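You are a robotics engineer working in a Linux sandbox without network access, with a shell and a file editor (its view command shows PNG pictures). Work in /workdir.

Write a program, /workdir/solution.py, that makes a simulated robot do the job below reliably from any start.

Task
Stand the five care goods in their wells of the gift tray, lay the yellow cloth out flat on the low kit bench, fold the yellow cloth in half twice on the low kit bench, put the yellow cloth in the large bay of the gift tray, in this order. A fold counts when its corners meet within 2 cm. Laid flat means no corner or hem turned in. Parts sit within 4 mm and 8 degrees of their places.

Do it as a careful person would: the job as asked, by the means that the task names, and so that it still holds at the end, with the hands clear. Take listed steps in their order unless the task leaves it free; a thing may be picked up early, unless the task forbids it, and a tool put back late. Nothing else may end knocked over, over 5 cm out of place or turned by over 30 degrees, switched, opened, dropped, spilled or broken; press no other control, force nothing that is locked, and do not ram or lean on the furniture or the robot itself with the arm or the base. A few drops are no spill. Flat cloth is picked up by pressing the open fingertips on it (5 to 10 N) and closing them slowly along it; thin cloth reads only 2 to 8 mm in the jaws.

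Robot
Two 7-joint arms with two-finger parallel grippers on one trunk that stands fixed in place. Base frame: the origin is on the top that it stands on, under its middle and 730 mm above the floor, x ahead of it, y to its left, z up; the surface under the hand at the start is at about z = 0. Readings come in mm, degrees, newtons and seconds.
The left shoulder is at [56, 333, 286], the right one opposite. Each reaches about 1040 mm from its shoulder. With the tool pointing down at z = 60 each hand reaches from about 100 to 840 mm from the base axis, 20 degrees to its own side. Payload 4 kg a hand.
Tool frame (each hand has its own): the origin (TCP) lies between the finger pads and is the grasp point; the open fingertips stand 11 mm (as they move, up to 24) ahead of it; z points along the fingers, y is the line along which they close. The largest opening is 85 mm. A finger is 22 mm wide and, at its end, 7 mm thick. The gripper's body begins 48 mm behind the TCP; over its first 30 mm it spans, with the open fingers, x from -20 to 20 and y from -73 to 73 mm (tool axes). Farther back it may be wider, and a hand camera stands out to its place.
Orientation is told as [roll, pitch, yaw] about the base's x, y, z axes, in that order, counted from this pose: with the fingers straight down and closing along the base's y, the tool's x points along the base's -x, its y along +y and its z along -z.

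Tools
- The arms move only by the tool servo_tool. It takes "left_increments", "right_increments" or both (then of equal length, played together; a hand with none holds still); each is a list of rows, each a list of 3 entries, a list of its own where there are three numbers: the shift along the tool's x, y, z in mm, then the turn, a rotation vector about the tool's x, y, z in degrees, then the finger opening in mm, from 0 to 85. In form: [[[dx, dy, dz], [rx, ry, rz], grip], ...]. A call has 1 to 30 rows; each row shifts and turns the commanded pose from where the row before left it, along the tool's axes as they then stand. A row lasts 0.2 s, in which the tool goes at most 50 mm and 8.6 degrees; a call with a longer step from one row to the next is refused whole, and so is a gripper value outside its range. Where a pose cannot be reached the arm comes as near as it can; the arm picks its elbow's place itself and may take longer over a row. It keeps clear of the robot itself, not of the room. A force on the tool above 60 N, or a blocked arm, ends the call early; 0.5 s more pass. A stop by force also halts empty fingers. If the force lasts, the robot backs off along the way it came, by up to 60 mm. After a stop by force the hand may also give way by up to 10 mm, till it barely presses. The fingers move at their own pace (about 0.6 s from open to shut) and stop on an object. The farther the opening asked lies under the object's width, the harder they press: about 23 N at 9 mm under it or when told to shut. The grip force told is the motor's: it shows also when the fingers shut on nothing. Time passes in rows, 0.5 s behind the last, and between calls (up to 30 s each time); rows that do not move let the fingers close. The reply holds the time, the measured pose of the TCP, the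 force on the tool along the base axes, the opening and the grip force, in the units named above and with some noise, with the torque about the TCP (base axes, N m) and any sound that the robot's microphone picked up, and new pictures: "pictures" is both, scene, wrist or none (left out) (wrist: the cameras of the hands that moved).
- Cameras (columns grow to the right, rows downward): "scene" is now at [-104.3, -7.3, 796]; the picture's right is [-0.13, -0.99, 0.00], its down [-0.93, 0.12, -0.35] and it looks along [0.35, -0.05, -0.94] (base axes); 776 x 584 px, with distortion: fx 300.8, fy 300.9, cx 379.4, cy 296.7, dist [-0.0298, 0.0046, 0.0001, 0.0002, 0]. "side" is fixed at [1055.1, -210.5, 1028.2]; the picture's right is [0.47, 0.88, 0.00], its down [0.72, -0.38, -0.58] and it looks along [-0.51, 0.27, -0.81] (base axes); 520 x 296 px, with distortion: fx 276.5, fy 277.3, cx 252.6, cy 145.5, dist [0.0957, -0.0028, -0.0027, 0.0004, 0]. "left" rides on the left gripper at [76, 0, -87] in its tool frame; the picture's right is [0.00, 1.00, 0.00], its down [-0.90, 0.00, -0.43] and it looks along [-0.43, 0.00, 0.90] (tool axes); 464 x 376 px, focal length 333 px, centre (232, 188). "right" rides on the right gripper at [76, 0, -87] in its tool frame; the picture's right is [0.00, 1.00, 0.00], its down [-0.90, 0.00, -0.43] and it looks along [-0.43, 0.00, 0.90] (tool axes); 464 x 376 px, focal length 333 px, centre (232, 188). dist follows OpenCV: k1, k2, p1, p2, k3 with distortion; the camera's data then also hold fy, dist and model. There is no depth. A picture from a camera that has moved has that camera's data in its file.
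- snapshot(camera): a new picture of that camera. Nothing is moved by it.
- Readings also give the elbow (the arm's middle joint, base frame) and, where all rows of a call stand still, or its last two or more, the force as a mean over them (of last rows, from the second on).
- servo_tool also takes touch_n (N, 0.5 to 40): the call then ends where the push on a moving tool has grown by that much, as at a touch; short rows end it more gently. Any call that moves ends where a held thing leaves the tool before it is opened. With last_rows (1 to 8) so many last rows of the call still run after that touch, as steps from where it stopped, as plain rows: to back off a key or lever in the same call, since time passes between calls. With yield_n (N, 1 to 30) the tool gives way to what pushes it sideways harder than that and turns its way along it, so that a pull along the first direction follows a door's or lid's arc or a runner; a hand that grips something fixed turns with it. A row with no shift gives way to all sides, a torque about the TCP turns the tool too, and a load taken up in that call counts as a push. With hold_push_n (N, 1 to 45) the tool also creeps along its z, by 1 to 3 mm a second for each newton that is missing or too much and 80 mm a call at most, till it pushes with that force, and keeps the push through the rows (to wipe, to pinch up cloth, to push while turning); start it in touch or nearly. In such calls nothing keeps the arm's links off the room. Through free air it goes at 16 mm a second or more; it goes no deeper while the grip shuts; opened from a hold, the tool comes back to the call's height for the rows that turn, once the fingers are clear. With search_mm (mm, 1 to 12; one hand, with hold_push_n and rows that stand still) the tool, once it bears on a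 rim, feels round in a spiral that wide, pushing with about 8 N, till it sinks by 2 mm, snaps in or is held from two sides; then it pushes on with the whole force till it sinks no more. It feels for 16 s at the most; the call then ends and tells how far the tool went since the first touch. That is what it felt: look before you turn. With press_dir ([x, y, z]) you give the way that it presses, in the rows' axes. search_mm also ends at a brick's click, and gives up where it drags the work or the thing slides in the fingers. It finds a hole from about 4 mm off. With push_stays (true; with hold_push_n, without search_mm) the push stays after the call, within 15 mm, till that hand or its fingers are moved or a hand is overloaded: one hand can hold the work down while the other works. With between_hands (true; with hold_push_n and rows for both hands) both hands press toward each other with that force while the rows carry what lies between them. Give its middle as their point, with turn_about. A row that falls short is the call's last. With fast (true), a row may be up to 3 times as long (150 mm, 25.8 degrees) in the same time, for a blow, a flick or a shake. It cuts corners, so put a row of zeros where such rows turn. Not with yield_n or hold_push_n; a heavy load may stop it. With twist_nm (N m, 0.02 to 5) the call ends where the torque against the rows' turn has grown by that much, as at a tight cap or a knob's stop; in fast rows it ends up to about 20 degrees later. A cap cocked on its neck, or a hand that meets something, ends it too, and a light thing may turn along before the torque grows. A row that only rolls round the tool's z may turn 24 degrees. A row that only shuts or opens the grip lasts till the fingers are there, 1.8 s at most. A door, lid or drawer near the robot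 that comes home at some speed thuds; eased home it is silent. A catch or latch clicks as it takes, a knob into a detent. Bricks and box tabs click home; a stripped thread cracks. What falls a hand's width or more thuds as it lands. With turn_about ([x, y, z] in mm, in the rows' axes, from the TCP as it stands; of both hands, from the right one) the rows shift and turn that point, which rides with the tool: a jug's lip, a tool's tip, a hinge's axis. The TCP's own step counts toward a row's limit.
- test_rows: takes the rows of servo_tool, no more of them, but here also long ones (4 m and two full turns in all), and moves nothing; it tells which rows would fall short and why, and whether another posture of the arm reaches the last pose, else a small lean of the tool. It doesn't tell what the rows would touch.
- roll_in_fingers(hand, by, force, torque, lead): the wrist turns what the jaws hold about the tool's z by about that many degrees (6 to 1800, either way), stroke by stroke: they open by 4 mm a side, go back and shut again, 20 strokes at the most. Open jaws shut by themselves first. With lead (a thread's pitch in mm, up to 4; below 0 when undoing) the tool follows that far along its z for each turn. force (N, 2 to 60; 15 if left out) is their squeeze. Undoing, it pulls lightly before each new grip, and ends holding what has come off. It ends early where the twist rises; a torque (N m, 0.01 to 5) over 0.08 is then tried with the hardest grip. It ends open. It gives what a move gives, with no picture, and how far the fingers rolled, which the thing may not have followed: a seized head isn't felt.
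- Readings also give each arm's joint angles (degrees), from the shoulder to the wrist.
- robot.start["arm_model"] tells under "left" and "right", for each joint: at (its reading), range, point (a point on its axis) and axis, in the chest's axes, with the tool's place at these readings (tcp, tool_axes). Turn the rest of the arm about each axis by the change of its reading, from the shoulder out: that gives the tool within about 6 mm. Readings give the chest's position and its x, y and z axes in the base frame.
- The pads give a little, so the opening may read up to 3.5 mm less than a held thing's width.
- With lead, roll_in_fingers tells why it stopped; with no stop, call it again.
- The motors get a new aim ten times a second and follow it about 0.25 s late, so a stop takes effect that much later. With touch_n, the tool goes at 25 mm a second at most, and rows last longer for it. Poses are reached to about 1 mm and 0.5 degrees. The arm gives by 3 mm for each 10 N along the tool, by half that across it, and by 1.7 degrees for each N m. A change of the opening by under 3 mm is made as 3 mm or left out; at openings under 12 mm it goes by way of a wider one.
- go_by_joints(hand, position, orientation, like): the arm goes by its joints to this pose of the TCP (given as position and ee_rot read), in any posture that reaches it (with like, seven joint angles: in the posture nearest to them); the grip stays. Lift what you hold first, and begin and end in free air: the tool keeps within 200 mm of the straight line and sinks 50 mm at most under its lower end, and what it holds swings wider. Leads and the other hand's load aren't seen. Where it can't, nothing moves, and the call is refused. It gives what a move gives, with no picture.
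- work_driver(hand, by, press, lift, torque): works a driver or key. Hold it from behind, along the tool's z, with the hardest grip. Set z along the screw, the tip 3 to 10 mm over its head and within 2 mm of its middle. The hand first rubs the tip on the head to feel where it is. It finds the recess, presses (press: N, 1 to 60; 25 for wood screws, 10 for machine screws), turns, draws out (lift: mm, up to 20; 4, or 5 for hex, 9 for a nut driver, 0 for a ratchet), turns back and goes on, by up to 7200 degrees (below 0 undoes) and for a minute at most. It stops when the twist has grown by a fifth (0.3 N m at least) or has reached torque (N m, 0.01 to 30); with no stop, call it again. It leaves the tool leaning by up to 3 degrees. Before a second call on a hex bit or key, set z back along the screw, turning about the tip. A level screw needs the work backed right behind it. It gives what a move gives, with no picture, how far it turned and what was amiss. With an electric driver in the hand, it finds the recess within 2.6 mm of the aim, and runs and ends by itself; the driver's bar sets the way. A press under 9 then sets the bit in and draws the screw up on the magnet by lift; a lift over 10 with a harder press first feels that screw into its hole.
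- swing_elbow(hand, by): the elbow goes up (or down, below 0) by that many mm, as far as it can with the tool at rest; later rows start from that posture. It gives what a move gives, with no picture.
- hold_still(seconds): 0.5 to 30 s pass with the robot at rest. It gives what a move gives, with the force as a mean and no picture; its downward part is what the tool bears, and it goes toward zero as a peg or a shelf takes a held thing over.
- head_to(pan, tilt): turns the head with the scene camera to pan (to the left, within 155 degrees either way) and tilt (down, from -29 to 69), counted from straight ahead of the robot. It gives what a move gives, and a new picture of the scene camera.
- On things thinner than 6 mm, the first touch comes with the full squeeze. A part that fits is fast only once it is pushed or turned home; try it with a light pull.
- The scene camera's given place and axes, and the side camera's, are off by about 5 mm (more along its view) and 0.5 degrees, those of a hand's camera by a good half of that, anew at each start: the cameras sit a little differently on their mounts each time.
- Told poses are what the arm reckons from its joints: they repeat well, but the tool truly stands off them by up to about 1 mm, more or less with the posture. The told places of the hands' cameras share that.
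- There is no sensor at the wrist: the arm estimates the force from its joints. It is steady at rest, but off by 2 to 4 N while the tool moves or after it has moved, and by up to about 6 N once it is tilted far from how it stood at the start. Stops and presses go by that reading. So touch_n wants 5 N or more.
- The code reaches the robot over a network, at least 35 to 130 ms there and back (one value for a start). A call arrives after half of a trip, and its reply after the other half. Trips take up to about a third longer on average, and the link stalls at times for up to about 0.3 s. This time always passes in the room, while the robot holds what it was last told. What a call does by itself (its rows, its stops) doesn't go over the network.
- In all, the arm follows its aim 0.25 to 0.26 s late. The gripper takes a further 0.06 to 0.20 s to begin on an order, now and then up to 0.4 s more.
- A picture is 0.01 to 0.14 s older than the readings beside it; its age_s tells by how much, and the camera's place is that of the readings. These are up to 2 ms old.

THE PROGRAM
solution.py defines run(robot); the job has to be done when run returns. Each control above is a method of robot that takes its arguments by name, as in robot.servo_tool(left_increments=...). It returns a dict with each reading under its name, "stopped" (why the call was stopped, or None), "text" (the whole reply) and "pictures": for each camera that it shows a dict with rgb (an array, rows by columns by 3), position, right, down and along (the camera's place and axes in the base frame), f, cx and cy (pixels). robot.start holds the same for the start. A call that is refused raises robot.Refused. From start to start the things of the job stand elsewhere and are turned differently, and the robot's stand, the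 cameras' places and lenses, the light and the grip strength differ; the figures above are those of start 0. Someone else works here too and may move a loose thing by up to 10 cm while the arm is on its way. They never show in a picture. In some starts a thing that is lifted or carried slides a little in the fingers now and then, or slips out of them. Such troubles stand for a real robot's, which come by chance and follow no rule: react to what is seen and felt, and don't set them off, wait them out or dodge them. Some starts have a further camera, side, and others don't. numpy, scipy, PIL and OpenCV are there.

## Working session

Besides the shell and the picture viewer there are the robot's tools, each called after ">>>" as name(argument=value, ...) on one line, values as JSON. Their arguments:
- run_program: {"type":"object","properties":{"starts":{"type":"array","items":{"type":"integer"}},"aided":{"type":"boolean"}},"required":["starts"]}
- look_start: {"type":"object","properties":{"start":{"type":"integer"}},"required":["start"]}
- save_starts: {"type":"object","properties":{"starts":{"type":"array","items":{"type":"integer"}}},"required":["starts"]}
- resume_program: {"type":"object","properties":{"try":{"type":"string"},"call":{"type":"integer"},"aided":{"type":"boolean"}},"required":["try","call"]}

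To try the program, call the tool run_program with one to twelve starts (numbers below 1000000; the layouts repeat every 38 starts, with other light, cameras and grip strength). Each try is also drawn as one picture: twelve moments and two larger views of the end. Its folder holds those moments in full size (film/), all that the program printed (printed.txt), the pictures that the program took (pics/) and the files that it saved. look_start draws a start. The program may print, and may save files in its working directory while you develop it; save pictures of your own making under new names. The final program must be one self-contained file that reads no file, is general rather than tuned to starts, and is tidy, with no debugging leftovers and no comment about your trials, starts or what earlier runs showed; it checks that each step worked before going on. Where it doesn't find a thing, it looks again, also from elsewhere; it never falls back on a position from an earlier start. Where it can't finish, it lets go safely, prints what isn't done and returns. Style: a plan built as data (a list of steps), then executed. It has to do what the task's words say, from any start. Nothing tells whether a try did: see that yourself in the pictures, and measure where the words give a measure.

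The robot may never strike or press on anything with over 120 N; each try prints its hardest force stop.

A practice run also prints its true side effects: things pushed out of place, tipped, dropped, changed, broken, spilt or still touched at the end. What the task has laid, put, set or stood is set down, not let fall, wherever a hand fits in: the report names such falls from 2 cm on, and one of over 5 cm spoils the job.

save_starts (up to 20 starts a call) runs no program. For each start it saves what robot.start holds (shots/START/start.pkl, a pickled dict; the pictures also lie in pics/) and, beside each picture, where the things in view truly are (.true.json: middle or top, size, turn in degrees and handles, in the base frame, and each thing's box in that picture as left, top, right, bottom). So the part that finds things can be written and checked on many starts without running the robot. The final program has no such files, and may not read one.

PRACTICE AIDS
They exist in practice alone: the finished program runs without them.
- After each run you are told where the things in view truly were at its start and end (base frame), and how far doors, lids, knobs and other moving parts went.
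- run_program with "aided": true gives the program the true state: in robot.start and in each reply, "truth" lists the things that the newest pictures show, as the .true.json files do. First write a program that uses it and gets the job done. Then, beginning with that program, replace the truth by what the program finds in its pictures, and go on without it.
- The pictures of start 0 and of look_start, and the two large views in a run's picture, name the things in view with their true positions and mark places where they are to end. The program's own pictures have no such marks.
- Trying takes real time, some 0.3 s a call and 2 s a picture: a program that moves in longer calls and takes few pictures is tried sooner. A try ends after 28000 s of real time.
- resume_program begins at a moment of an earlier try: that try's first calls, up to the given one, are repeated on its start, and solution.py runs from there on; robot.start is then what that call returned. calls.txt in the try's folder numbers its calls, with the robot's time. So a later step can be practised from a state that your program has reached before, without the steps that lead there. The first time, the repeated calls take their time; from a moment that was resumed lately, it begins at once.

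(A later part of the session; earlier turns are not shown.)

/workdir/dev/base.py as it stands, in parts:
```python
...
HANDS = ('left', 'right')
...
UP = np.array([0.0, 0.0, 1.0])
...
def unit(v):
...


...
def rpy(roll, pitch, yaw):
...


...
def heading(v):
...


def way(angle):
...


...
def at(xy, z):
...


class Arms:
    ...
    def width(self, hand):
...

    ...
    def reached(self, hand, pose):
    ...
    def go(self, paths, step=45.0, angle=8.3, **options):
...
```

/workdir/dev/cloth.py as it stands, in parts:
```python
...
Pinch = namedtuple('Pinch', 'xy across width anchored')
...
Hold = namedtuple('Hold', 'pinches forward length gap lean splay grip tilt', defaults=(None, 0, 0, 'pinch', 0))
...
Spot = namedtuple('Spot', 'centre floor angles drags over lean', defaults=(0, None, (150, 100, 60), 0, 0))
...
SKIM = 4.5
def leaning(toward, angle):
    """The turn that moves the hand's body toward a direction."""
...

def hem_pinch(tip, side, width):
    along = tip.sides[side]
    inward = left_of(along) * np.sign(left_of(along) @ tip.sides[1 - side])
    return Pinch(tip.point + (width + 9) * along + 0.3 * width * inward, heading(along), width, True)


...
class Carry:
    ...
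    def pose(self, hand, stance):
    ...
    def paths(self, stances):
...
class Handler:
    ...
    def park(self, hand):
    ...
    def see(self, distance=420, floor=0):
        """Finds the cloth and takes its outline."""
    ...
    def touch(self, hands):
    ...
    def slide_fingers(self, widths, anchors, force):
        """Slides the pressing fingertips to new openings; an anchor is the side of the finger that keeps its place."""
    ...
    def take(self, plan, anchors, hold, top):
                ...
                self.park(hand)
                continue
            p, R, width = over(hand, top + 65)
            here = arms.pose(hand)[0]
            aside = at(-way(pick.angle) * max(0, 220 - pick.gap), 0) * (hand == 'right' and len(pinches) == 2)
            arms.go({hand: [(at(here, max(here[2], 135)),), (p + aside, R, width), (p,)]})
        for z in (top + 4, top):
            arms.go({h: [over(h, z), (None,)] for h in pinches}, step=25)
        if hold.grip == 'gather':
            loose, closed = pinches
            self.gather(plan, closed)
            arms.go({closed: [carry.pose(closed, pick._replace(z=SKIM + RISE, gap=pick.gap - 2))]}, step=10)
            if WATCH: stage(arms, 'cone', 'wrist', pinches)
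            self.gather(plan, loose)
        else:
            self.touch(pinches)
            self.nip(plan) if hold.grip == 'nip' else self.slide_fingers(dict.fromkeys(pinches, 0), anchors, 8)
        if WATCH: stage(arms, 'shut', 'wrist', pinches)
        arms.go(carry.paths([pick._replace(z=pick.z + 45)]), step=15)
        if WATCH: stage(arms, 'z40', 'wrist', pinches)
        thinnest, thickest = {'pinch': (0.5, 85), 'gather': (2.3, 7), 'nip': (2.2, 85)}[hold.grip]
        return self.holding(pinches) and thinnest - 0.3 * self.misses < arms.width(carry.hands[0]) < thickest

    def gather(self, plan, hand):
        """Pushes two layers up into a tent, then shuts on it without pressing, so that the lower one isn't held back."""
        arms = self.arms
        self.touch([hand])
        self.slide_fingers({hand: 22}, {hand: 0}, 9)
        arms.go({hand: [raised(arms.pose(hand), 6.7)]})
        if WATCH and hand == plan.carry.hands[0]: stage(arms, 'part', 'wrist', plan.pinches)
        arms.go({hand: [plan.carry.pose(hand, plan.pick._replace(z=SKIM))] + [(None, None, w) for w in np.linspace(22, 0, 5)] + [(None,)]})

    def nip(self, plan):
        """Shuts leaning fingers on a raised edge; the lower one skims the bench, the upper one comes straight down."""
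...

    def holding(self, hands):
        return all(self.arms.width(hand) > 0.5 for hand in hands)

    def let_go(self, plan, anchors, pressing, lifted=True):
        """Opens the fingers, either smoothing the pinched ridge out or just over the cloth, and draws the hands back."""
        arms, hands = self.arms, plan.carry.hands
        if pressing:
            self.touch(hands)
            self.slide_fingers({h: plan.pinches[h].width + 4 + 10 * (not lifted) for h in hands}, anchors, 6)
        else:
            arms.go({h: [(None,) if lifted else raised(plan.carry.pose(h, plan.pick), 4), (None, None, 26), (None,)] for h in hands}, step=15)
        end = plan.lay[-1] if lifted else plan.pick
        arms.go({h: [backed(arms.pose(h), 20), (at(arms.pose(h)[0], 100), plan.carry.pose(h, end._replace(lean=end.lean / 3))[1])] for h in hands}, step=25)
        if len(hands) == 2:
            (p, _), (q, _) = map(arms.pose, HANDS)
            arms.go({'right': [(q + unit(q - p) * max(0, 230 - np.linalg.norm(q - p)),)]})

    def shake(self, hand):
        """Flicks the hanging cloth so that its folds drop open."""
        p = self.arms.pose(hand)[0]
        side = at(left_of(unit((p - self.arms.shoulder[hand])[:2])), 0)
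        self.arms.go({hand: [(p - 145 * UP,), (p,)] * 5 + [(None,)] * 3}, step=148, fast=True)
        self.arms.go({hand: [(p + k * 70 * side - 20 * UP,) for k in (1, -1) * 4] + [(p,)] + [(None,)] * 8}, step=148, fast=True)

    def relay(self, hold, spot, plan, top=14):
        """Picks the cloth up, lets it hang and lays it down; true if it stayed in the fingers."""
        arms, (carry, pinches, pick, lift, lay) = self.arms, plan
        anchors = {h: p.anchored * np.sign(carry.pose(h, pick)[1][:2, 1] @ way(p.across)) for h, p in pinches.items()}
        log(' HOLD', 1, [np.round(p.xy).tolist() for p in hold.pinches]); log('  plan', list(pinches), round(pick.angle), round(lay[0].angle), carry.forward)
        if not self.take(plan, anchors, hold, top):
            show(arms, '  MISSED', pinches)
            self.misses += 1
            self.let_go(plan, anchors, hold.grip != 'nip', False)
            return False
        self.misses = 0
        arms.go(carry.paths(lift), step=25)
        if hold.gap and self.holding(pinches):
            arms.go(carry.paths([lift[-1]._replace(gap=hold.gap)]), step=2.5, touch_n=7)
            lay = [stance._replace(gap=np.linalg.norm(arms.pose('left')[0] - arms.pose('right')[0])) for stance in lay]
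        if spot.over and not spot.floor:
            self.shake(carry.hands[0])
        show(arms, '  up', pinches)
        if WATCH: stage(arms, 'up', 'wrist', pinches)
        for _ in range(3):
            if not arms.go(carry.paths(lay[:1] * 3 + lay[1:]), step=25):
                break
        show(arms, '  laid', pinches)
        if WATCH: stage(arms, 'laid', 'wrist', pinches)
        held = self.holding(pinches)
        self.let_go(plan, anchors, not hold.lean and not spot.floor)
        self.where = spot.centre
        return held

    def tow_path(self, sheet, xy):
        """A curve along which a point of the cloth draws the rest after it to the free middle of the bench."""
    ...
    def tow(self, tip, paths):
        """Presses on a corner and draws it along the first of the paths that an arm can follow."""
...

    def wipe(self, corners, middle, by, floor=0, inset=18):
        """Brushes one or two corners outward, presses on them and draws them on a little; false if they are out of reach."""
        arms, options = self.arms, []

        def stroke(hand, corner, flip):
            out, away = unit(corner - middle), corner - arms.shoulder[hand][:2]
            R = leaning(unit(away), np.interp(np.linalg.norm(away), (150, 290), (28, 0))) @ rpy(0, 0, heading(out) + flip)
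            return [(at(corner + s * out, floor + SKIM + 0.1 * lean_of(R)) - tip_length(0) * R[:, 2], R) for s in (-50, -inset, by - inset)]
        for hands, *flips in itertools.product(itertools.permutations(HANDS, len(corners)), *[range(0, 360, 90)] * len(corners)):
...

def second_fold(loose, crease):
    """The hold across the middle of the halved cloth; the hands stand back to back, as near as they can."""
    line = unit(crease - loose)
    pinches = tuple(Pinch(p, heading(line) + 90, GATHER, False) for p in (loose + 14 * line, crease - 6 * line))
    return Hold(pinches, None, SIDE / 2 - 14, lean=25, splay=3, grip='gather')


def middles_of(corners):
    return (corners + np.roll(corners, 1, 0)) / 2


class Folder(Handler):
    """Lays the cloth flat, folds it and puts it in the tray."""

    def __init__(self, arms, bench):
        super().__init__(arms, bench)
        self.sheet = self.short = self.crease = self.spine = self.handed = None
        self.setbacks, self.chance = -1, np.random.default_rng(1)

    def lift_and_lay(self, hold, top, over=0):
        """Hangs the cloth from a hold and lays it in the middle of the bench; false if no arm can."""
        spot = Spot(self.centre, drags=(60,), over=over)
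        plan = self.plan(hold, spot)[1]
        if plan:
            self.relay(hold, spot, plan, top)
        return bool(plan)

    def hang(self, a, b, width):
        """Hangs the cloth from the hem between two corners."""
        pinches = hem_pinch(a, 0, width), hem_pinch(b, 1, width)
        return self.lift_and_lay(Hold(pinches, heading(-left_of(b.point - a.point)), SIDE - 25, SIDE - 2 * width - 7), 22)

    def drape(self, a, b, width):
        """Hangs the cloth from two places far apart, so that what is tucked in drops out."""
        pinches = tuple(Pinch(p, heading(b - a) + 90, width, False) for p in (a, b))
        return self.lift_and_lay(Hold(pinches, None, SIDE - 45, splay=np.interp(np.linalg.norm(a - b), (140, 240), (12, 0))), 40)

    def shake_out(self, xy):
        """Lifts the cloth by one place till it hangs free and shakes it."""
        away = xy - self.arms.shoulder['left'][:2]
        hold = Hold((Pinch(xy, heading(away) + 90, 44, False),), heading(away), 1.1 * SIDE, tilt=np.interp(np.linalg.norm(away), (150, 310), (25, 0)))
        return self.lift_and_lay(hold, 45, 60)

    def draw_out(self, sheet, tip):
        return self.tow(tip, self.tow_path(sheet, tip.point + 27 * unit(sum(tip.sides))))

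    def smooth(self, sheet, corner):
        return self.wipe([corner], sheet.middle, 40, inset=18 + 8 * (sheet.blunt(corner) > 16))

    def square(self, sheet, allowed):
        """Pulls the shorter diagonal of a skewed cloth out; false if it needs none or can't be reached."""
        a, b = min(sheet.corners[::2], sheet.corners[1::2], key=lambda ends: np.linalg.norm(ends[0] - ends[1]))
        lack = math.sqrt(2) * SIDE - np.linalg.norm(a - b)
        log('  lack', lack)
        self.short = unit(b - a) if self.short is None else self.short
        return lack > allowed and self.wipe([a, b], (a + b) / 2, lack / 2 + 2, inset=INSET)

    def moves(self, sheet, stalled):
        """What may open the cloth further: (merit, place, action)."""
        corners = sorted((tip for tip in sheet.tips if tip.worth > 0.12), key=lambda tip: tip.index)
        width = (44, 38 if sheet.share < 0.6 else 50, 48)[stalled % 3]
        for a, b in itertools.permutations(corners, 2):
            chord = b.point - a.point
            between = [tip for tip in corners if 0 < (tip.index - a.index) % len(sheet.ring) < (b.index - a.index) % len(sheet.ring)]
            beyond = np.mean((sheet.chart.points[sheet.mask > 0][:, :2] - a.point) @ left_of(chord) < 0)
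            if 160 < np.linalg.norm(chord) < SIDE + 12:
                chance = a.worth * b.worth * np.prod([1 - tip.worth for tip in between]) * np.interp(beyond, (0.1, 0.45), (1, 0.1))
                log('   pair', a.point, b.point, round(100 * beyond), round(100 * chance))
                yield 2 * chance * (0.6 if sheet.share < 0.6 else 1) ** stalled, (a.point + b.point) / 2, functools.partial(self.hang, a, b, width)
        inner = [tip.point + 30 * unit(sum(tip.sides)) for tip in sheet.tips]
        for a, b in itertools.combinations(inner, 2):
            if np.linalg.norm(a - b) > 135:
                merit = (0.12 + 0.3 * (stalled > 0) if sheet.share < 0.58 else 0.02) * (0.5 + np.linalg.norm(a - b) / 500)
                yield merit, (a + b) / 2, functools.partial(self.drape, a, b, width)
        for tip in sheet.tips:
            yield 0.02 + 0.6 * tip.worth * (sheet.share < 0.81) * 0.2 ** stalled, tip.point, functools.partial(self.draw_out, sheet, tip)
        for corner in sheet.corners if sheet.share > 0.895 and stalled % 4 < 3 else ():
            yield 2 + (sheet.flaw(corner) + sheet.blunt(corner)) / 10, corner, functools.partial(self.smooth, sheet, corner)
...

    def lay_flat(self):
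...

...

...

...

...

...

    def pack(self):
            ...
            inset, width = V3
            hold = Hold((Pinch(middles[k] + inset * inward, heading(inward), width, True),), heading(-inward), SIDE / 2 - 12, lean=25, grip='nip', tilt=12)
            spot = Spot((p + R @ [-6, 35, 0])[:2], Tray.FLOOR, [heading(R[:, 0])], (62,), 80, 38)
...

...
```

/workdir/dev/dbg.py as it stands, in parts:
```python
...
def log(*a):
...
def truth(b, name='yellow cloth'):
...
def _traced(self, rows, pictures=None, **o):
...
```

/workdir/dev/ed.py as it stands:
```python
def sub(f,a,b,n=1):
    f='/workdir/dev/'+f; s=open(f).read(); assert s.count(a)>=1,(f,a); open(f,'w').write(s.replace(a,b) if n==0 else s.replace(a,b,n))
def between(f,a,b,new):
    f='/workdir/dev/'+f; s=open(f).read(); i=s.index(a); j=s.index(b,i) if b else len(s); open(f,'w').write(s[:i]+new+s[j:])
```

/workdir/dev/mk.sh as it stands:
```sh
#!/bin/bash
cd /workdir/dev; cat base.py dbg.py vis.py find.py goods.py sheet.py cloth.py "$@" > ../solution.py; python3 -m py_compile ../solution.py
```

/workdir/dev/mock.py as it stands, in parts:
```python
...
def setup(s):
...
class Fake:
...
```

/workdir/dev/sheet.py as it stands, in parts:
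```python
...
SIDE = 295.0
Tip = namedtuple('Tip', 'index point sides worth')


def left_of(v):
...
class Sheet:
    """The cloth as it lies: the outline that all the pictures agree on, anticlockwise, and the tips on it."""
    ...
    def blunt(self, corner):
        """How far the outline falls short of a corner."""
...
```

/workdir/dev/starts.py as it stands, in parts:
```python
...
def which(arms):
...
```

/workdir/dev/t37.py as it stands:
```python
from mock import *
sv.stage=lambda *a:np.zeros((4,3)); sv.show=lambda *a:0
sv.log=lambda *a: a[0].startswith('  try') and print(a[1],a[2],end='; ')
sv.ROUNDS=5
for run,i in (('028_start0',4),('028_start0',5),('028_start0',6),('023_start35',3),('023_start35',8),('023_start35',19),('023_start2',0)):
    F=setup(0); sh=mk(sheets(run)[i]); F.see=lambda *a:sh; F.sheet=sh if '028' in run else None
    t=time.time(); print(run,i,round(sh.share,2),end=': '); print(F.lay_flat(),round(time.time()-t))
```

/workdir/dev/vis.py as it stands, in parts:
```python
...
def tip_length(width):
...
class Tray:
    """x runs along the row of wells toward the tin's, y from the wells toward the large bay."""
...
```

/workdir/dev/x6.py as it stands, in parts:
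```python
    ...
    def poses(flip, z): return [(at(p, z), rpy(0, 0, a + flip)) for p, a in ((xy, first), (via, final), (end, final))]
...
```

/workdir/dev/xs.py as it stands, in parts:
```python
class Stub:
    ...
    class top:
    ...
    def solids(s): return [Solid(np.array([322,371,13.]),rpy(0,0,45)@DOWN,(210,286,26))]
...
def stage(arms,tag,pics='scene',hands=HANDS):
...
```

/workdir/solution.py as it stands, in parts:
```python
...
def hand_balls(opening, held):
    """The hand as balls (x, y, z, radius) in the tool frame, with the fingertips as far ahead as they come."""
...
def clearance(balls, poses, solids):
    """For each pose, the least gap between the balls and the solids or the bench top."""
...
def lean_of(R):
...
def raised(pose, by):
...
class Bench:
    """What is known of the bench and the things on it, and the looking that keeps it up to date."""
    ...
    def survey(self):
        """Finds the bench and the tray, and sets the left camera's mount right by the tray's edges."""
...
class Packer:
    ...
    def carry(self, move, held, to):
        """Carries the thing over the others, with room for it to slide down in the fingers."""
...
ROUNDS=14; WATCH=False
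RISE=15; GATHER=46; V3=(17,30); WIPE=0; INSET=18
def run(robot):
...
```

```bash
cd /workdir/dev; export OMP_NUM_THREADS=1; cat > e1.py <<'E'
from ed import *
f='cloth.py'
sub(f,'''def hem_pinch(tip, side, width):''','''def hem_pinch(tip, side, width, inset):''')
sub(f,'''0.3 * width * inward, heading''','''inset * inward, heading''')
between(f,'''        if hold.grip == 'gather':
            loose, closed''','''    def gather(self''','''        if hold.grip == 'gather':
            loose, closed = pinches
            self.gather(plan, closed)
            arms.go({closed: [carry.pose(closed, pick._replace(z=SKIM + 15, gap=pick.gap - 2))]}, step=10)
            self.gather(plan, loose)
            if WATCH: stage(arms, 'shut', 'wrist', pinches)
            if not 2.3 - 0.2 * self.misses < arms.width(loose) < 7 + 2 * self.misses:
                return False
        else:
            self.touch(pinches)
            self.nip(plan) if hold.grip == 'nip' else self.slide_fingers(dict.fromkeys(pinches, 0), anchors, 8)
        arms.go(carry.paths([pick._replace(z=pick.z + 45)]), step=15)
        if WATCH: stage(arms, 'z40', 'wrist', pinches)
        return self.holding(pinches, 2.2 - 0.3 * self.misses if hold.grip == 'nip' else 0.5)

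''')
sub(f,'''    def holding(self, hands):
        return all(self.arms.width(hand) > 0.5 for hand in hands)''','''    def holding(self, hands, thickness=0.5):
        return all(self.arms.width(hand) > thickness for hand in hands)''')
sub(f,'''        if pressing:
            self.touch(hands)
            self.slide_fingers({h: plan.pinches[h].width + 4 + 10 * (not lifted) for h in hands}, anchors, 6)''','''        if pressing:
            if not lifted:
                arms.go(plan.carry.paths([plan.pick._replace(z=plan.pick.z + SKIM)]), step=10)
            self.touch(hands)
            self.slide_fingers({h: plan.pinches[h].width + 4 for h in hands}, anchors, 6)''')
between(f,'''    def shake(self, hand)''','''    def relay(''','')
sub(f,'''        if spot.over and not spot.floor:
            self.shake(carry.hands[0])
''','')
between(f,'''    def wipe(self''','''def second_fold''','''    def wipe(self, places, middle, marks, width=0, floor=0):
        """Skims from the first mark to the second, presses and draws on to the third; false if that is out of reach.

        The marks are measured from one or two places, away from the middle."""
        arms, options = self.arms, []

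        def stroke(hand, place, flip):
            out, away = unit(place - middle), place - arms.shoulder[hand][:2]
            R = leaning(unit(away), np.interp(np.linalg.norm(away), (150, 290), (28, 0)) * (not width)) @ rpy(0, 0, heading(out) + flip)
            return [(at(place + mark * out, floor + SKIM + 0.1 * lean_of(R)) - tip_length(0) * R[:, 2], R) for mark in marks]
        for hands, *flips in itertools.product(itertools.permutations(HANDS, len(places)), *[range(0, 360, 90)] * len(places)):
            strokes = dict(zip(hands, map(stroke, hands, places, flips)))
            room = min(clearance(hand_balls(width, width), poses, self.bench.solids()).min() for poses in strokes.values())
            apart = arms.apart(*(strokes[h][0] for h in HANDS)) / 2 if len(hands) == 2 else 99
            options.append((min(*(arms.ease(h, *pose) for h in hands for pose in strokes[h]), apart, 10 * room), strokes))
        ease, strokes = max(options, key=lambda option: option[0])
        log(' HOLD', 1, np.round(places).tolist()); log('  plan wipe', ease)
        if ease < 1:
            return False
        for hand in sorted(HANDS, key=strokes.__contains__):
            if hand not in strokes:
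                self.park(hand)
                continue
            here, (p, R) = arms.pose(hand)[0], strokes[hand][0]
            arms.go({hand: [(at(here, max(here[2], 135)),), (at(p, 135), R, width), (p + 22 * UP,)]})
        arms.go({h: poses[:2] for h, poses in strokes.items()}, step=12)
        self.touch(strokes)
        arms.go({h: [(None,), (arms.pose(h)[0] + poses[2][0] - poses[1][0],)] for h, poses in strokes.items()},
                step=3 if len(places) == 2 else 8, hold_push_n=7)
        arms.go({h: [raised(arms.pose(h), 15), raised(arms.pose(h), 110)] for h in strokes}, step=25)
        self.where = middle
        return True


''')
between(f,'''def second_fold''','''def middles_of''','')
between(f,'''class Folder(''',None,'''class Folder(Handler):
    """Lays the cloth flat, folds it and puts it in the tray."""
    CREASE = 165

    def __init__(self, arms, bench):
        super().__init__(arms, bench)
        self.sheet = self.short = self.crease = self.spine = self.loose = None
        self.setbacks, self.chance = -1, np.random.default_rng(1)

    def lift_and_lay(self, hold, top, over=0):
        """Hangs the cloth from a hold and lays it in the middle of the bench; false if no arm can."""
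        spot = Spot(self.centre, drags=(60,), over=over)
        plan = self.plan(hold, spot)[1]
        if plan:
            self.relay(hold, spot, plan, top)
        return bool(plan)

    def hang(self, a, b, width, inset):
        """Hangs the cloth from the hem between two corners."""
        pinches = hem_pinch(a, 0, width, inset), hem_pinch(b, 1, width, inset)
        return self.lift_and_lay(Hold(pinches, heading(-left_of(b.point - a.point)), SIDE - 25, SIDE - 2 * width - 7), 22)

    def drape(self, a, b):
        """Hangs the cloth from two tips far apart, so that what is tucked in drops out."""
        pinches = tuple(Pinch(tip.inner(24), heading(b.point - a.point) + 90, 36, False) for tip in (a, b))
        return self.lift_and_lay(Hold(pinches, None, SIDE - 45, splay=np.interp(np.linalg.norm(a.point - b.point), (190, 290), (12, 0))), 40)

    def peel(self, xy, outward):
        """Hangs the cloth from one place of its top layer."""
        tilt = np.interp(np.linalg.norm(xy - self.arms.shoulder['left'][:2]), (150, 250), (20, 0))
        away = heading(xy - self.arms.shoulder['left'][:2]) if tilt else heading(outward)
        return self.lift_and_lay(Hold((Pinch(xy, away + 90, 36, False),), away, 1.25 * SIDE, tilt=tilt), 40, 15)

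    def draw_out(self, sheet, tip):
        return self.tow(tip, self.tow_path(sheet, tip.inner(27)))

    def smooth(self, sheet, corner, inward):
        """Brushes a corner out, or draws it inward so that what is turned under rolls out."""
        lack = sheet.blunt(corner)
        return self.wipe([corner], sheet.middle, (-lack - 8, -lack - 8, -3 * lack - 15) if inward and lack > 12 else (-55, -18 - lack / 3, 20))

    def square(self, sheet, allowed):
        """Pulls the shorter diagonal of a skewed cloth out; false if it needs none or can't be reached."""
        a, b = min(sheet.corners[::2], sheet.corners[1::2], key=lambda ends: np.linalg.norm(ends[0] - ends[1]))
        lack = math.sqrt(2) * SIDE - np.linalg.norm(a - b)
        log('  lack', lack)
        self.short = unit(b - a) if self.short is None else self.short
        return lack > allowed and self.wipe([a, b], (a + b) / 2, (-30, -30, lack / 2 - 28), 22)

    def moves(self, sheet, stalled):
        """What may open the cloth further: (merit, place, action)."""
        corners = sorted((tip for tip in sheet.tips if tip.worth > 0.12), key=lambda tip: tip.index)
        doubled = sheet.share < 0.6 and (stalled or self.loose is not None)
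        grasp = (36, 8) if doubled else ((44, 13), (50, 15), (48, 14))[stalled % 3]
        for a, b in itertools.permutations(corners, 2):
            chord = b.point - a.point
            between = [tip for tip in corners if 0 < (tip.index - a.index) % len(sheet.ring) < (b.index - a.index) % len(sheet.ring)]
            beyond = np.mean((sheet.chart.points[sheet.mask > 0][:, :2] - a.point) @ left_of(chord) < 0)
            if 160 < np.linalg.norm(chord) < SIDE + 12:
                chance = a.worth * b.worth * np.prod([1 - tip.worth for tip in between]) * np.interp(beyond, (0.1, 0.45), (1, 0.1))
                log('   pair', a.point, b.point, round(100 * beyond), round(100 * chance))
                yield 2 * chance * (0.6 if sheet.share < 0.6 else 1) ** stalled, (a.point + b.point) / 2, functools.partial(self.hang, a, b, *grasp)
        for a, b in itertools.combinations(sheet.tips, 2):
            if np.linalg.norm(a.inner(24) - b.inner(24)) > 135:
                merit = (0.1 + 0.15 * (stalled > 1) if sheet.share < 0.58 else 0.02) * (0.5 + np.linalg.norm(a.point - b.point) / 500)
                yield merit, (a.point + b.point) / 2, functools.partial(self.drape, a, b)
        for tip in sheet.tips:
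            yield 0.02 + 0.6 * tip.worth * (sheet.share < 0.81) * 0.2 ** bool(doubled), tip.point, functools.partial(self.draw_out, sheet, tip)
            yield 0.01 + bool(doubled) * (0.15 + 0.4 * tip.worth), tip.point, functools.partial(self.peel, tip.inner(24), -sum(tip.sides))
        for corner in sheet.corners if sheet.share > 0.895 and stalled % 4 < 3 else ():
            yield 2 + (sheet.flaw(corner) + sheet.blunt(corner)) / 10, corner, functools.partial(self.smooth, sheet, corner, stalled % 4 == 1)
        yield 0.001, sheet.middle, functools.partial(self.peel, sheet.middle, sheet.middle)

    def weigh(self, sheet, place, tried):
        """What a move at a place is worth for not having been tried, and for lying where the folded cloth opens."""
        weight = 0.3 ** sum(np.linalg.norm(place - old) < 25 for old in tried[-3:])
        return weight if self.loose is None else weight * 10 ** (unit(place - sheet.middle) @ self.loose)

    def lay_flat(self):
        self.setbacks += 1
        best, stalled, stretches, tried = 0, 0, 0, []
        self.short = None
        for _ in range(ROUNDS):
            sheet = self.sheet = self.see()
            if not sheet:
                return False
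            best, stalled = (sheet.share, 0) if sheet.share > best + 0.02 else (max(sheet.share, best - 0.03), stalled + 1)
            flaw, misfit = max(map(sheet.flaw, sheet.corners)), sheet.misfit(SIDE - 8, SIDE - 8)
            log(' misfit', np.array(misfit), np.array(list(map(sheet.flaw, sheet.corners))), stalled)
            if sheet.share > 0.89 and max(misfit) < 16 + stalled and flaw < 15 + 2 * stalled:
                if self.square(sheet, 9 + 6 * stretches):
                    stretches += 1
                    continue
                foldable = self.first_fold(sheet) and self.bench.top.inset(np.pad(sheet.corners, ((0, 0), (0, 1)))).min() > 0
                if foldable and flaw < 11 + 1.5 * stalled and misfit[1] < 7 + min(stalled, 5):
                    return True
                stalled = stalled if foldable else 3
            moves = [(merit * self.weigh(sheet, place, tried) * self.chance.uniform(1, 1 + 0.5 * (stalled > 1)), place, action)
                     for merit, place, action in self.moves(sheet, stalled)]
            for merit, place, action in sorted(moves, key=lambda move: -move[0]):
                log('  try', action.func.__name__, round(100 * merit))
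                if action():
                    tried.append(place)
                    self.short, self.loose = self.short if action.func == self.smooth else None, None
                    break
        return False

    def first_fold(self, sheet):
        """The hold, spot and plan for folding the flat cloth so that the right hand gets its loose edge, or None."""
        middles, options = middles_of(sheet.corners), []
        for a, b in zip(middles, np.roll(middles, 2, 0)):
            line = unit(b - a)
            pinches = tuple(Pinch(p, heading(line) + 90, 40, False) for p in (a + 14 * line, b - 14 * line))
            hold, spot = Hold(pinches, heading(line) + 90, SIDE / 2 - 10, lean=25), Spot(self.centre, angles=[self.CREASE])
            worth, plan = self.plan(hold, spot)
            if plan:
                suits = self.short @ line * (self.short @ left_of(line)) * (line @ way(plan.pick.angle)) * (left_of(line) @ way(plan.pick.angle + plan.carry.forward)) < 0
                options.append((worth * (4 if suits else 1) * (10 if plan.carry.forward < 0 else 1), hold, spot, plan))
        return max(options, key=lambda option: option[0])[1:] if options else None

    def folded(self, length, floor=0):
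        """Looks at the cloth; true if its layers lie on each other as a rectangle of this length and half its side."""
        self.sheet = self.see(200 + length / 2, floor)
        if self.sheet: log(' misfit', np.array(self.sheet.misfit(length, SIDE / 2)), np.array(list(map(self.sheet.flaw, self.sheet.corners))))
        slack = self.setbacks + 4 * (length == SIDE)
        return bool(self.sheet) and all(np.less(self.sheet.misfit(length, SIDE / 2), np.array([9, 11, 9]) + slack))

    def fold_once(self):
        hold, spot, plan = self.first_fold(self.sheet)
        self.crease = way(plan.lay[0].angle + plan.carry.forward)
        self.loose = -self.crease
        self.relay(hold, spot, plan)
        return self.folded(SIDE)

    def fold_again(self):
        """Takes the halved cloth across its middle, with the hands back to back, and lays it down doubled."""
        for inset in INSETS:
            middles = middles_of(self.sheet.corners)
            loose, crease = (middles[pick(middles @ self.crease)] for pick in (np.argmin, np.argmax))
            line = unit(crease - loose)
            pinches = tuple(Pinch(p, heading(line) + 90, 46, False) for p in (loose + inset * line, crease - 6 * line))
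            hold, spot = Hold(pinches, None, SIDE / 2 - 14, lean=25, splay=3, grip='gather'), Spot(self.centre)
            plan = self.plan(hold, spot)[1]
            if not plan:
                break
            if self.relay(hold, spot, plan, 24):
                self.spine = way(plan.lay[0].angle + plan.carry.forward)
                self.loose = unit(-self.spine - np.sign(line @ way(plan.pick.angle)) * way(plan.lay[0].angle))
                return self.folded(SIDE / 2)
            if WATCH: self.folded(SIDE)
            self.wipe([self.where + end * left_of(line) for end in (-110, 110)], self.where, (0, 0, 5), 22)
            if not self.folded(SIDE):
                break
            log('STEP fold_again retry'); log('STEP fold_once True')
        return False

    def pack(self):
        """Takes the packet by the middle of its raised spine and draws it over the rim into the bay."""
        for _ in range(3):
            p, R = self.bench.tray
            corners = Sheet(self.sheet.views, self.sheet.middle, 11).corners
            middles = middles_of(corners)
            k = (middles @ self.spine).argmax()
            inward = left_of(unit(corners[k] - corners[k - 1]))
            hold = Hold((Pinch(middles[k] + 17 * inward, heading(inward), 30, True),), heading(-inward), SIDE / 2 - 12, lean=25, grip='nip', tilt=12)
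            spot = Spot((p + R @ [-6, 35, 0])[:2], Tray.FLOOR, [heading(R[:, 0])], (62,), 80, 38)
            plan = self.plan(hold, spot)[1]
            if not plan:
                break
            if self.relay(hold, spot, plan, 10):
                self.loose = way(heading(self.loose) + heading(R[:, 0]) - heading(self.spine))
                return self.in_bay()
            if not self.folded(SIDE / 2):
                break
        return False

    def in_bay(self):
        """Pats the packet's loose corner down and checks that it lies folded within the bay."""
        neat = self.folded(SIDE / 2, Tray.FLOOR)
        if self.sheet and self.sheet.share < 0.28:
            corner = self.sheet.corners[(self.sheet.corners @ self.loose).argmax()]
            if self.wipe([corner], self.sheet.middle, (-50, -14, -14), floor=Tray.FLOOR + 3):
                neat = self.folded(SIDE / 2, Tray.FLOOR)
        if not neat:
            return False
        p, R = self.bench.tray
        return np.abs((self.sheet.corners - p[:2]) @ R[:2, :2] - [0, 35]).max() < 102
''')
sub('sheet.py','''Tip = namedtuple('Tip', 'index point sides worth')
''','''

class Tip(namedtuple('Tip', 'index point sides worth')):
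    """A point of the outline with the ways of its two sides; its worth is the chance that it is a bare, flat corner."""

    def inner(self, depth):
        return self.point + depth * unit(sum(self.sides))
''')
sub('xs.py','RISE=15; GATHER=46; V3=(17,30); WIPE=0; INSET=18','INSETS=(17,21,24)')
E
python3 e1.py; cat > x7.py <<'E'
def run(robot):
    global WATCH,INSETS,ROUNDS
    arms=Arms(robot); k=[32,33,34,2,24,35,20,3,9,10,11,6].index(which(arms))
    INSETS=[(15,19,22),(19,22,24),(4,19,22)][k%3]; log('V',INSETS)
    bench=Bench(arms); bench.survey(); f=Folder(arms,bench); out=[]
    steps=(f.lay_flat,f.fold_once,f.fold_again,f.pack); i=0
    while f.setbacks<1 or i==0:
        WATCH=i>1; step=steps[i]; ROUNDS=13 if f.setbacks<0 else max(4,min(10,int((640-arms.now['clock'])/33)))
        ok=step(); log('STEP',step.__name__,ok,arms.now['clock'],_traced.n)
        t=truth(arms)
        if t:
            C=np.array(t['own_corners']); D=np.sort(np.linalg.norm(C[:,None]-C,axis=-1),axis=1)
            out.append(f"{'LABP'[i]}{round(D[:,1 if i==1 else 3].max()) if i else int(arms.now['clock'])}{'' if ok else '!'}")
        if i==0 and (not ok or f.setbacks): break
        i=(i+1)%4 if ok else 0
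    print(*out)
E
./mk.sh xs.py starts.py x7.py; cat t22.py t38.py
```

```text
from mock import *
sv.stage=lambda *a:np.zeros((4,3)); sv.WATCH=True; sv.log=loud; sv.show=lambda *a:0
Fake.blunt=lambda s,c:3; Fake.share=.25
for s,a in ((0,10),(6,50)):
    F=setup(s); F.setbacks=0; F.sheet=Fake(F.centre,a,288,288); t=time.time(); F.square(F.sheet,9); F.smooth(F.sheet,F.sheet.corners[0])
    sv.log=lambda *a:0; print(F.fold_angles); sv.log=loud
    F.see=lambda *a:Fake(F.centre,heading(F.crease),295,147); print(F.fold_once(),time.time()-t); S1=F.sheet
    F.sheet=S1; F.see=lambda *a:Fake(F.centre,heading(F.spine),147,147); print(F.fold_again(),time.time()-t); S=F.sheet; S.views=0
    sv.Sheet=lambda *a:S; bay=(F.bench.tray[0]+F.bench.tray[1]@[0,35,0])[:2]
    F.see=lambda *a:Fake(bay,45,147,147)
    for F.handed in (1,-1): F.sheet=S; print(F.pack())
    print(F.ground(bay),F.shake_out(bay),F.shake_out(np.array([650,380.])),F.shake_out(F.centre),time.time()-t)
    sv.log=lambda *a:0; print([[int(F.drape(F.centre+g/2*way(a),F.centre-g/2*way(a),38)) for a in range(0,180,15)] for g in (145,200,340)],time.time()-t); sv.log=loud
# one line per lay_flat call: share and move of each round
import sys,re,glob
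for run in [r for n in sys.argv[1:] for r in sorted(glob.glob(f'/workdir/runs/{n}_start*'))]:
    out=run.split('/')[-1][1:].replace('_start','.')+': '; n=-1; last=''
    for l in open(run+'/log.txt'):
        if l.startswith('  SEE'): n+=1
        if l.startswith('SHEET'): out+=last+f' {l.split()[1]}'; last=''
        if l.startswith('  try'): last={'hang':'H','drape':'D','draw_out':'T','smooth':'w','shake_out':'S'}.get(l.split()[1],l.split()[1])
        if l.startswith('  lack'): last='q'
        if 'MISSED' in l: last+='x'
        if l.startswith('STEP') and 'retry' not in l and len(l.split())>3: out+=last+f" |{l.split()[1][5:7]}{'' if l.split()[2]=='True' else '!'}#{n}|"; last=''
    print(out)Traceback (most recent call last):
  File "/workdir/dev/e1.py", line 269, in <module>
    sub('xs.py','RISE=15; GATHER=46; V3=(17,30); WIPE=0; INSET=18','INSETS=(17,21,24)')
    ~~~^^^^^^^^^^^^^^^^^^^^^^^^^^^^^^^^^^^^^^^^^^^^^^^^^^^^^^^^^^^^^^^^^^^^^^^^^^^^^^^^
  File "/workdir/dev/ed.py", line 2, in sub
    f='/workdir/dev/'+f; s=open(f).read(); assert s.count(a)>=1,(f,a); open(f,'w').write(s.replace(a,b) if n==0 else s.replace(a,b,n))
                                                  ^^^^^^^^^^^^^
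AssertionError: ('/workdir/dev/xs.py', 'RISE=15; GATHER=46; V3=(17,30); WIPE=0; INSET=18')
```

```bash
cd /workdir/dev; export OMP_NUM_THREADS=1; echo "INSETS=(17,21,24)" >> xs.py; cat > e2.py <<'E'
from ed import *
f='cloth.py'
between(f,"                suits = self.short","                options.append","                suits = self.short @ way(plan.pick.angle) * (self.short @ way(plan.pick.angle + plan.carry.forward)) < 0\n")
between(f,"            if WATCH: self.folded(SIDE)","            if not self.folded(SIDE):\n                break\n            log","""            sheet = self.see(350)
            if not sheet or sheet.share < 0.4:
                break
            self.wipe([sheet.middle + end * left_of(line) for end in (-115, 115)], sheet.middle, (0, 0, 3 + max(0, 0.49 - sheet.share) * SIDE), 22)
""")
sub('t38.py',"'shake_out':'S'","'shake_out':'S','peel':'P'")
E
python3 e2.py; ./mk.sh xs.py starts.py x7.py; cat > t22.py <<'E'
from mock import *
sv.stage=lambda *a:np.zeros((4,3)); sv.WATCH=True; sv.log=loud; sv.show=lambda *a:0
Fake.blunt=lambda s,c:3; Fake.share=.25
for s,a in ((0,10),(6,50)):
    F=setup(s); F.setbacks=0; F.sheet=Fake(F.centre,a,288,288); t=time.time(); F.square(F.sheet,9); F.smooth(F.sheet,F.sheet.corners[0],0)
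    F.see=lambda *a:Fake(F.centre,heading(F.crease),295,147); print(F.fold_once(),time.time()-t); S1=F.sheet
    F.sheet=S1; F.see=lambda *a:Fake(F.centre,heading(F.spine),147,147); print(F.fold_again(),F.loose,F.spine,time.time()-t); S=F.sheet; S.views=0
    sv.Sheet=lambda *a:S; bay=(F.bench.tray[0]+F.bench.tray[1]@[0,35,0])[:2]
    F.see=lambda *a:Fake(bay,45,147,147)
    print(F.pack(),F.loose)
    print([F.peel(bay+80*way(a),way(a)) for a in (0,90,180,270)],F.peel(np.array([650,380.]),way(0)),F.peel(F.centre,way(200)),time.time()-t)
E
python3 t22.py | cut -c1-200; sed -i "s/F.lay_flat()/F.lay_flat()/" t37.py; python3 t37.py
```

```text
  lack 9.9
 HOLD 1 [[507.0, 117.0], [273.0, -217.0]]
  plan wipe 1.4
 HOLD 1 [[507.0, 117.0]]
  plan wipe 45.0
  plan 875.2 [['right', 'left'], 190, 165, 90.0, 100]
  plan 897.8 [['left', 'right'], 100, 165, -90.0, 150]
  plan 1057.5 [['left', 'right'], 190, 165, -90.0, 150]
  plan 743.1 [['right', 'left'], 100, 165, 90.0, 100]
 HOLD 1 [[262.0, -73.0], [518.0, -27.0]]
  plan ['left', 'right'] 190 165 -90.0
 misfit [0 0 0] [0 0 0 0]
True 0.26258182525634766
  plan 930.2 [['right', 'left'], 75, 90, -90, 100]
 HOLD 1 [[375.0, -105.0], [407.0, 15.0]]
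  plan ['right', 'left'] 75 90 -90
 misfit [0 0 0] [0 0 0 0]
True [-0.70710678 -0.70710678] [1. 0.] 1.0527923107147217
  plan 506.1 [['left'], 0, 45, 0.0, 62]
 HOLD 1 [[447.0, -50.0]]
  plan ['left'] 0 45 0.0
 misfit [0 0 0] [0 0 0 0]
 HOLD 1 [[297.0, 292.0]]
  plan wipe 11.0
 misfit [0 0 0] [0 0 0 0]
True [ 6.123234e-17 -1.000000e+00]
  plan 436.4 [['left'], 0, -75, 0.0, 60]
 HOLD 1 [[377.0, 396.0]]
  plan ['left'] 0 -75 0.0
  plan 256.8 [['left'], 90, 255, 0.0, 60]
 HOLD 1 [[297.0, 476.0]]
  plan ['left'] 90 255 0.0
  plan 108.4 [['left'], 21, -75, 0.0, 60]
 HOLD 1 [[217.0, 396.0]]
  plan ['left'] 21 -75 0.0
  plan 35.5 [['left'], -4, 0, 0.0, 60]
 HOLD 1 [[297.0, 316.0]]
  plan ['left'] -4 0 0.0
  plan 600.0 [['left'], 0, 0, 0.0, 60]
 HOLD 1 [[650.0, 380.0]]
  plan ['left'] 0 0 0.0
  plan 463.4 [['left'], -160, -105, 0.0, 60]
 HOLD 1 [[390.0, -50.0]]
  plan ['left'] -160 -105 0.0
[True, True, True, True] True True 1.827401876449585
  lack 9.9
 HOLD 1 [[197.0, -68.0], [603.0, -32.0]]
  plan wipe 30.8
 HOLD 1 [[382.0, 153.0]]
  plan wipe 30.7
  plan 543.0 [['left', 'right'], 50, 165, -90.0, 100]
  plan 1140.3 [['left', 'right'], 140, 165, -90.0, 150]
  plan 0 None
  plan 718.6 [['right', 'left'], 140, 165, 90.0, 100]
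 HOLD 1 [[300.0, 34.0], [500.0, -134.0]]
  plan ['left', 'right'] 140 165 -90.0
 misfit [0 0 0] [0 0 0 0]
True 0.1755383014678955
  plan 930.2 [['right', 'left'], 75, 90, -90, 100]
 HOLD 1 [[385.0, -105.0], [417.0, 15.0]]
  plan ['right', 'left'] 75 90 -90
 misfit [0 0 0] [0 0 0 0]
True [-0.70710678 -0.70710678] [1. 0.] 0.9587206840515137
  plan 343.5 [['left'], 0, 45, 0.0, 62]
 HOLD 1 [[457.0, -50.0]]
  plan ['left'] 0 45 0.0
 misfit [0 0 0] [0 0 0 0]
 HOLD 1 [[261.0, 257.0]]
  plan wipe 12.2
 misfit [0 0 0] [0 0 0 0]
True [ 6.123234e-17 -1.000000e+00]
  plan 350.7 [['left'], 0, -90, 0.0, 60]
 HOLD 1 [[341.0, 361.0]]
  plan ['left'] 0 -90 0.0
  plan 45.2 [['left'], 28, -75, 0.0, 60]
 HOLD 1 [[261.0, 441.0]]
  plan ['left'] 28 -75 0.0
  plan 0 None
  plan 106.2 [['left'], -15, -15, 0.0, 60]
 HOLD 1 [[261.0, 281.0]]
  plan ['left'] -15 -15 0.0
  plan 600.0 [['left'], 0, 0, 0.0, 60]
 HOLD 1 [[650.0, 380.0]]
  plan ['left'] 0 0 0.0
  plan 444.4 [['left'], -160, -90, 0.0, 60]
 HOLD 1 [[400.0, -50.0]]
  plan ['left'] -160 -90 0.0
[True, True, False, True] True True 1.5719361305236816
028_start0 4 0.49: hang 186; Traceback (most recent call last):
  File "/workdir/dev/t37.py", line 7, in <module>
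    t=time.time(); print(run,i,round(sh.share,2),end=': '); print(F.lay_flat(),round(time.time()-t))
                                                                  ~~~~~~~~~~^^
  File "<string>", line 1756, in lay_flat
  File "<string>", line 1675, in hang
  File "<string>", line 1669, in lift_and_lay
  File "<string>", line 1554, in relay
  File "<string>", line 1510, in take
NameError: name 'WATCH' is not defined
```

```bash
cd /workdir/dev; export OMP_NUM_THREADS=1; cat > e2.py <<'E'
from ed import *
f='cloth.py'
between(f,"            R = leaning(unit(away), np.interp","            return [(at(place + mark","""            lean = np.interp(np.linalg.norm(away), (150, 280), (28, 0))
            R = leaning(unit(away), lean) @ rpy(0, 0, heading(away) + 2 * flip if lean else heading(out) + flip)
""")
sub(f,"floor + SKIM + 0.1 * lean_of(R))","floor + SKIM + 0.1 * lean)")
sub('t37.py',"sv.ROUNDS=5","sv.ROUNDS=5; sv.WATCH=False")
E
python3 e2.py; ./mk.sh xs.py starts.py x7.py; python3 t22.py | grep -B1 wipe | cut -c1-200;  python3 t37.py
```

```text
 HOLD 1 [[507.0, 117.0], [273.0, -217.0]]
  plan wipe 15.0
 HOLD 1 [[507.0, 117.0]]
  plan wipe 45.0
--
 HOLD 1 [[297.0, 292.0]]
  plan wipe 9.0
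--
 HOLD 1 [[197.0, -68.0], [603.0, -32.0]]
  plan wipe 30.8
 HOLD 1 [[382.0, 153.0]]
  plan wipe 30.7
--
 HOLD 1 [[261.0, 257.0]]
  plan wipe 12.2
028_start0 4 0.49: hang 186; hang 100; peel 75; peel 72; peel 80; False 1
028_start0 5 0.25: draw_out 56; peel 51; peel 56; peel 55; peel 69; False 1
028_start0 6 0.25: draw_out 59; draw_out 56; draw_out 51; draw_out 46; drape 9; drape 9; peel 54; peel 69; peel 66; peel 77; False 3
023_start35 3 0.96: smooth 456; smooth 271; smooth 353; hang 262; smooth 482; False 1
023_start35 8 0.33: draw_out 28; peel 23; drape 42; drape 41; peel 38; False 2
023_start35 19 0.38: draw_out 37; peel 21; drape 33; drape 33; drape 34; peel 57; False 1
023_start2 0 0.26: draw_out 12; peel 22; drape 32; drape 31; drape 30; drape 30; drape 27; peel 23; drape 22; peel 21; peel 20; peel 16; drape 31; drape 31; drape 31; peel 26; drape 25; drape 24; drape 24; peel 23; peel 21; peel 10; drape 31; drape 28; drape 28; peel 26; drape 25; drape 25; drape 23; peel 22; peel 19; peel 8; False 2
```

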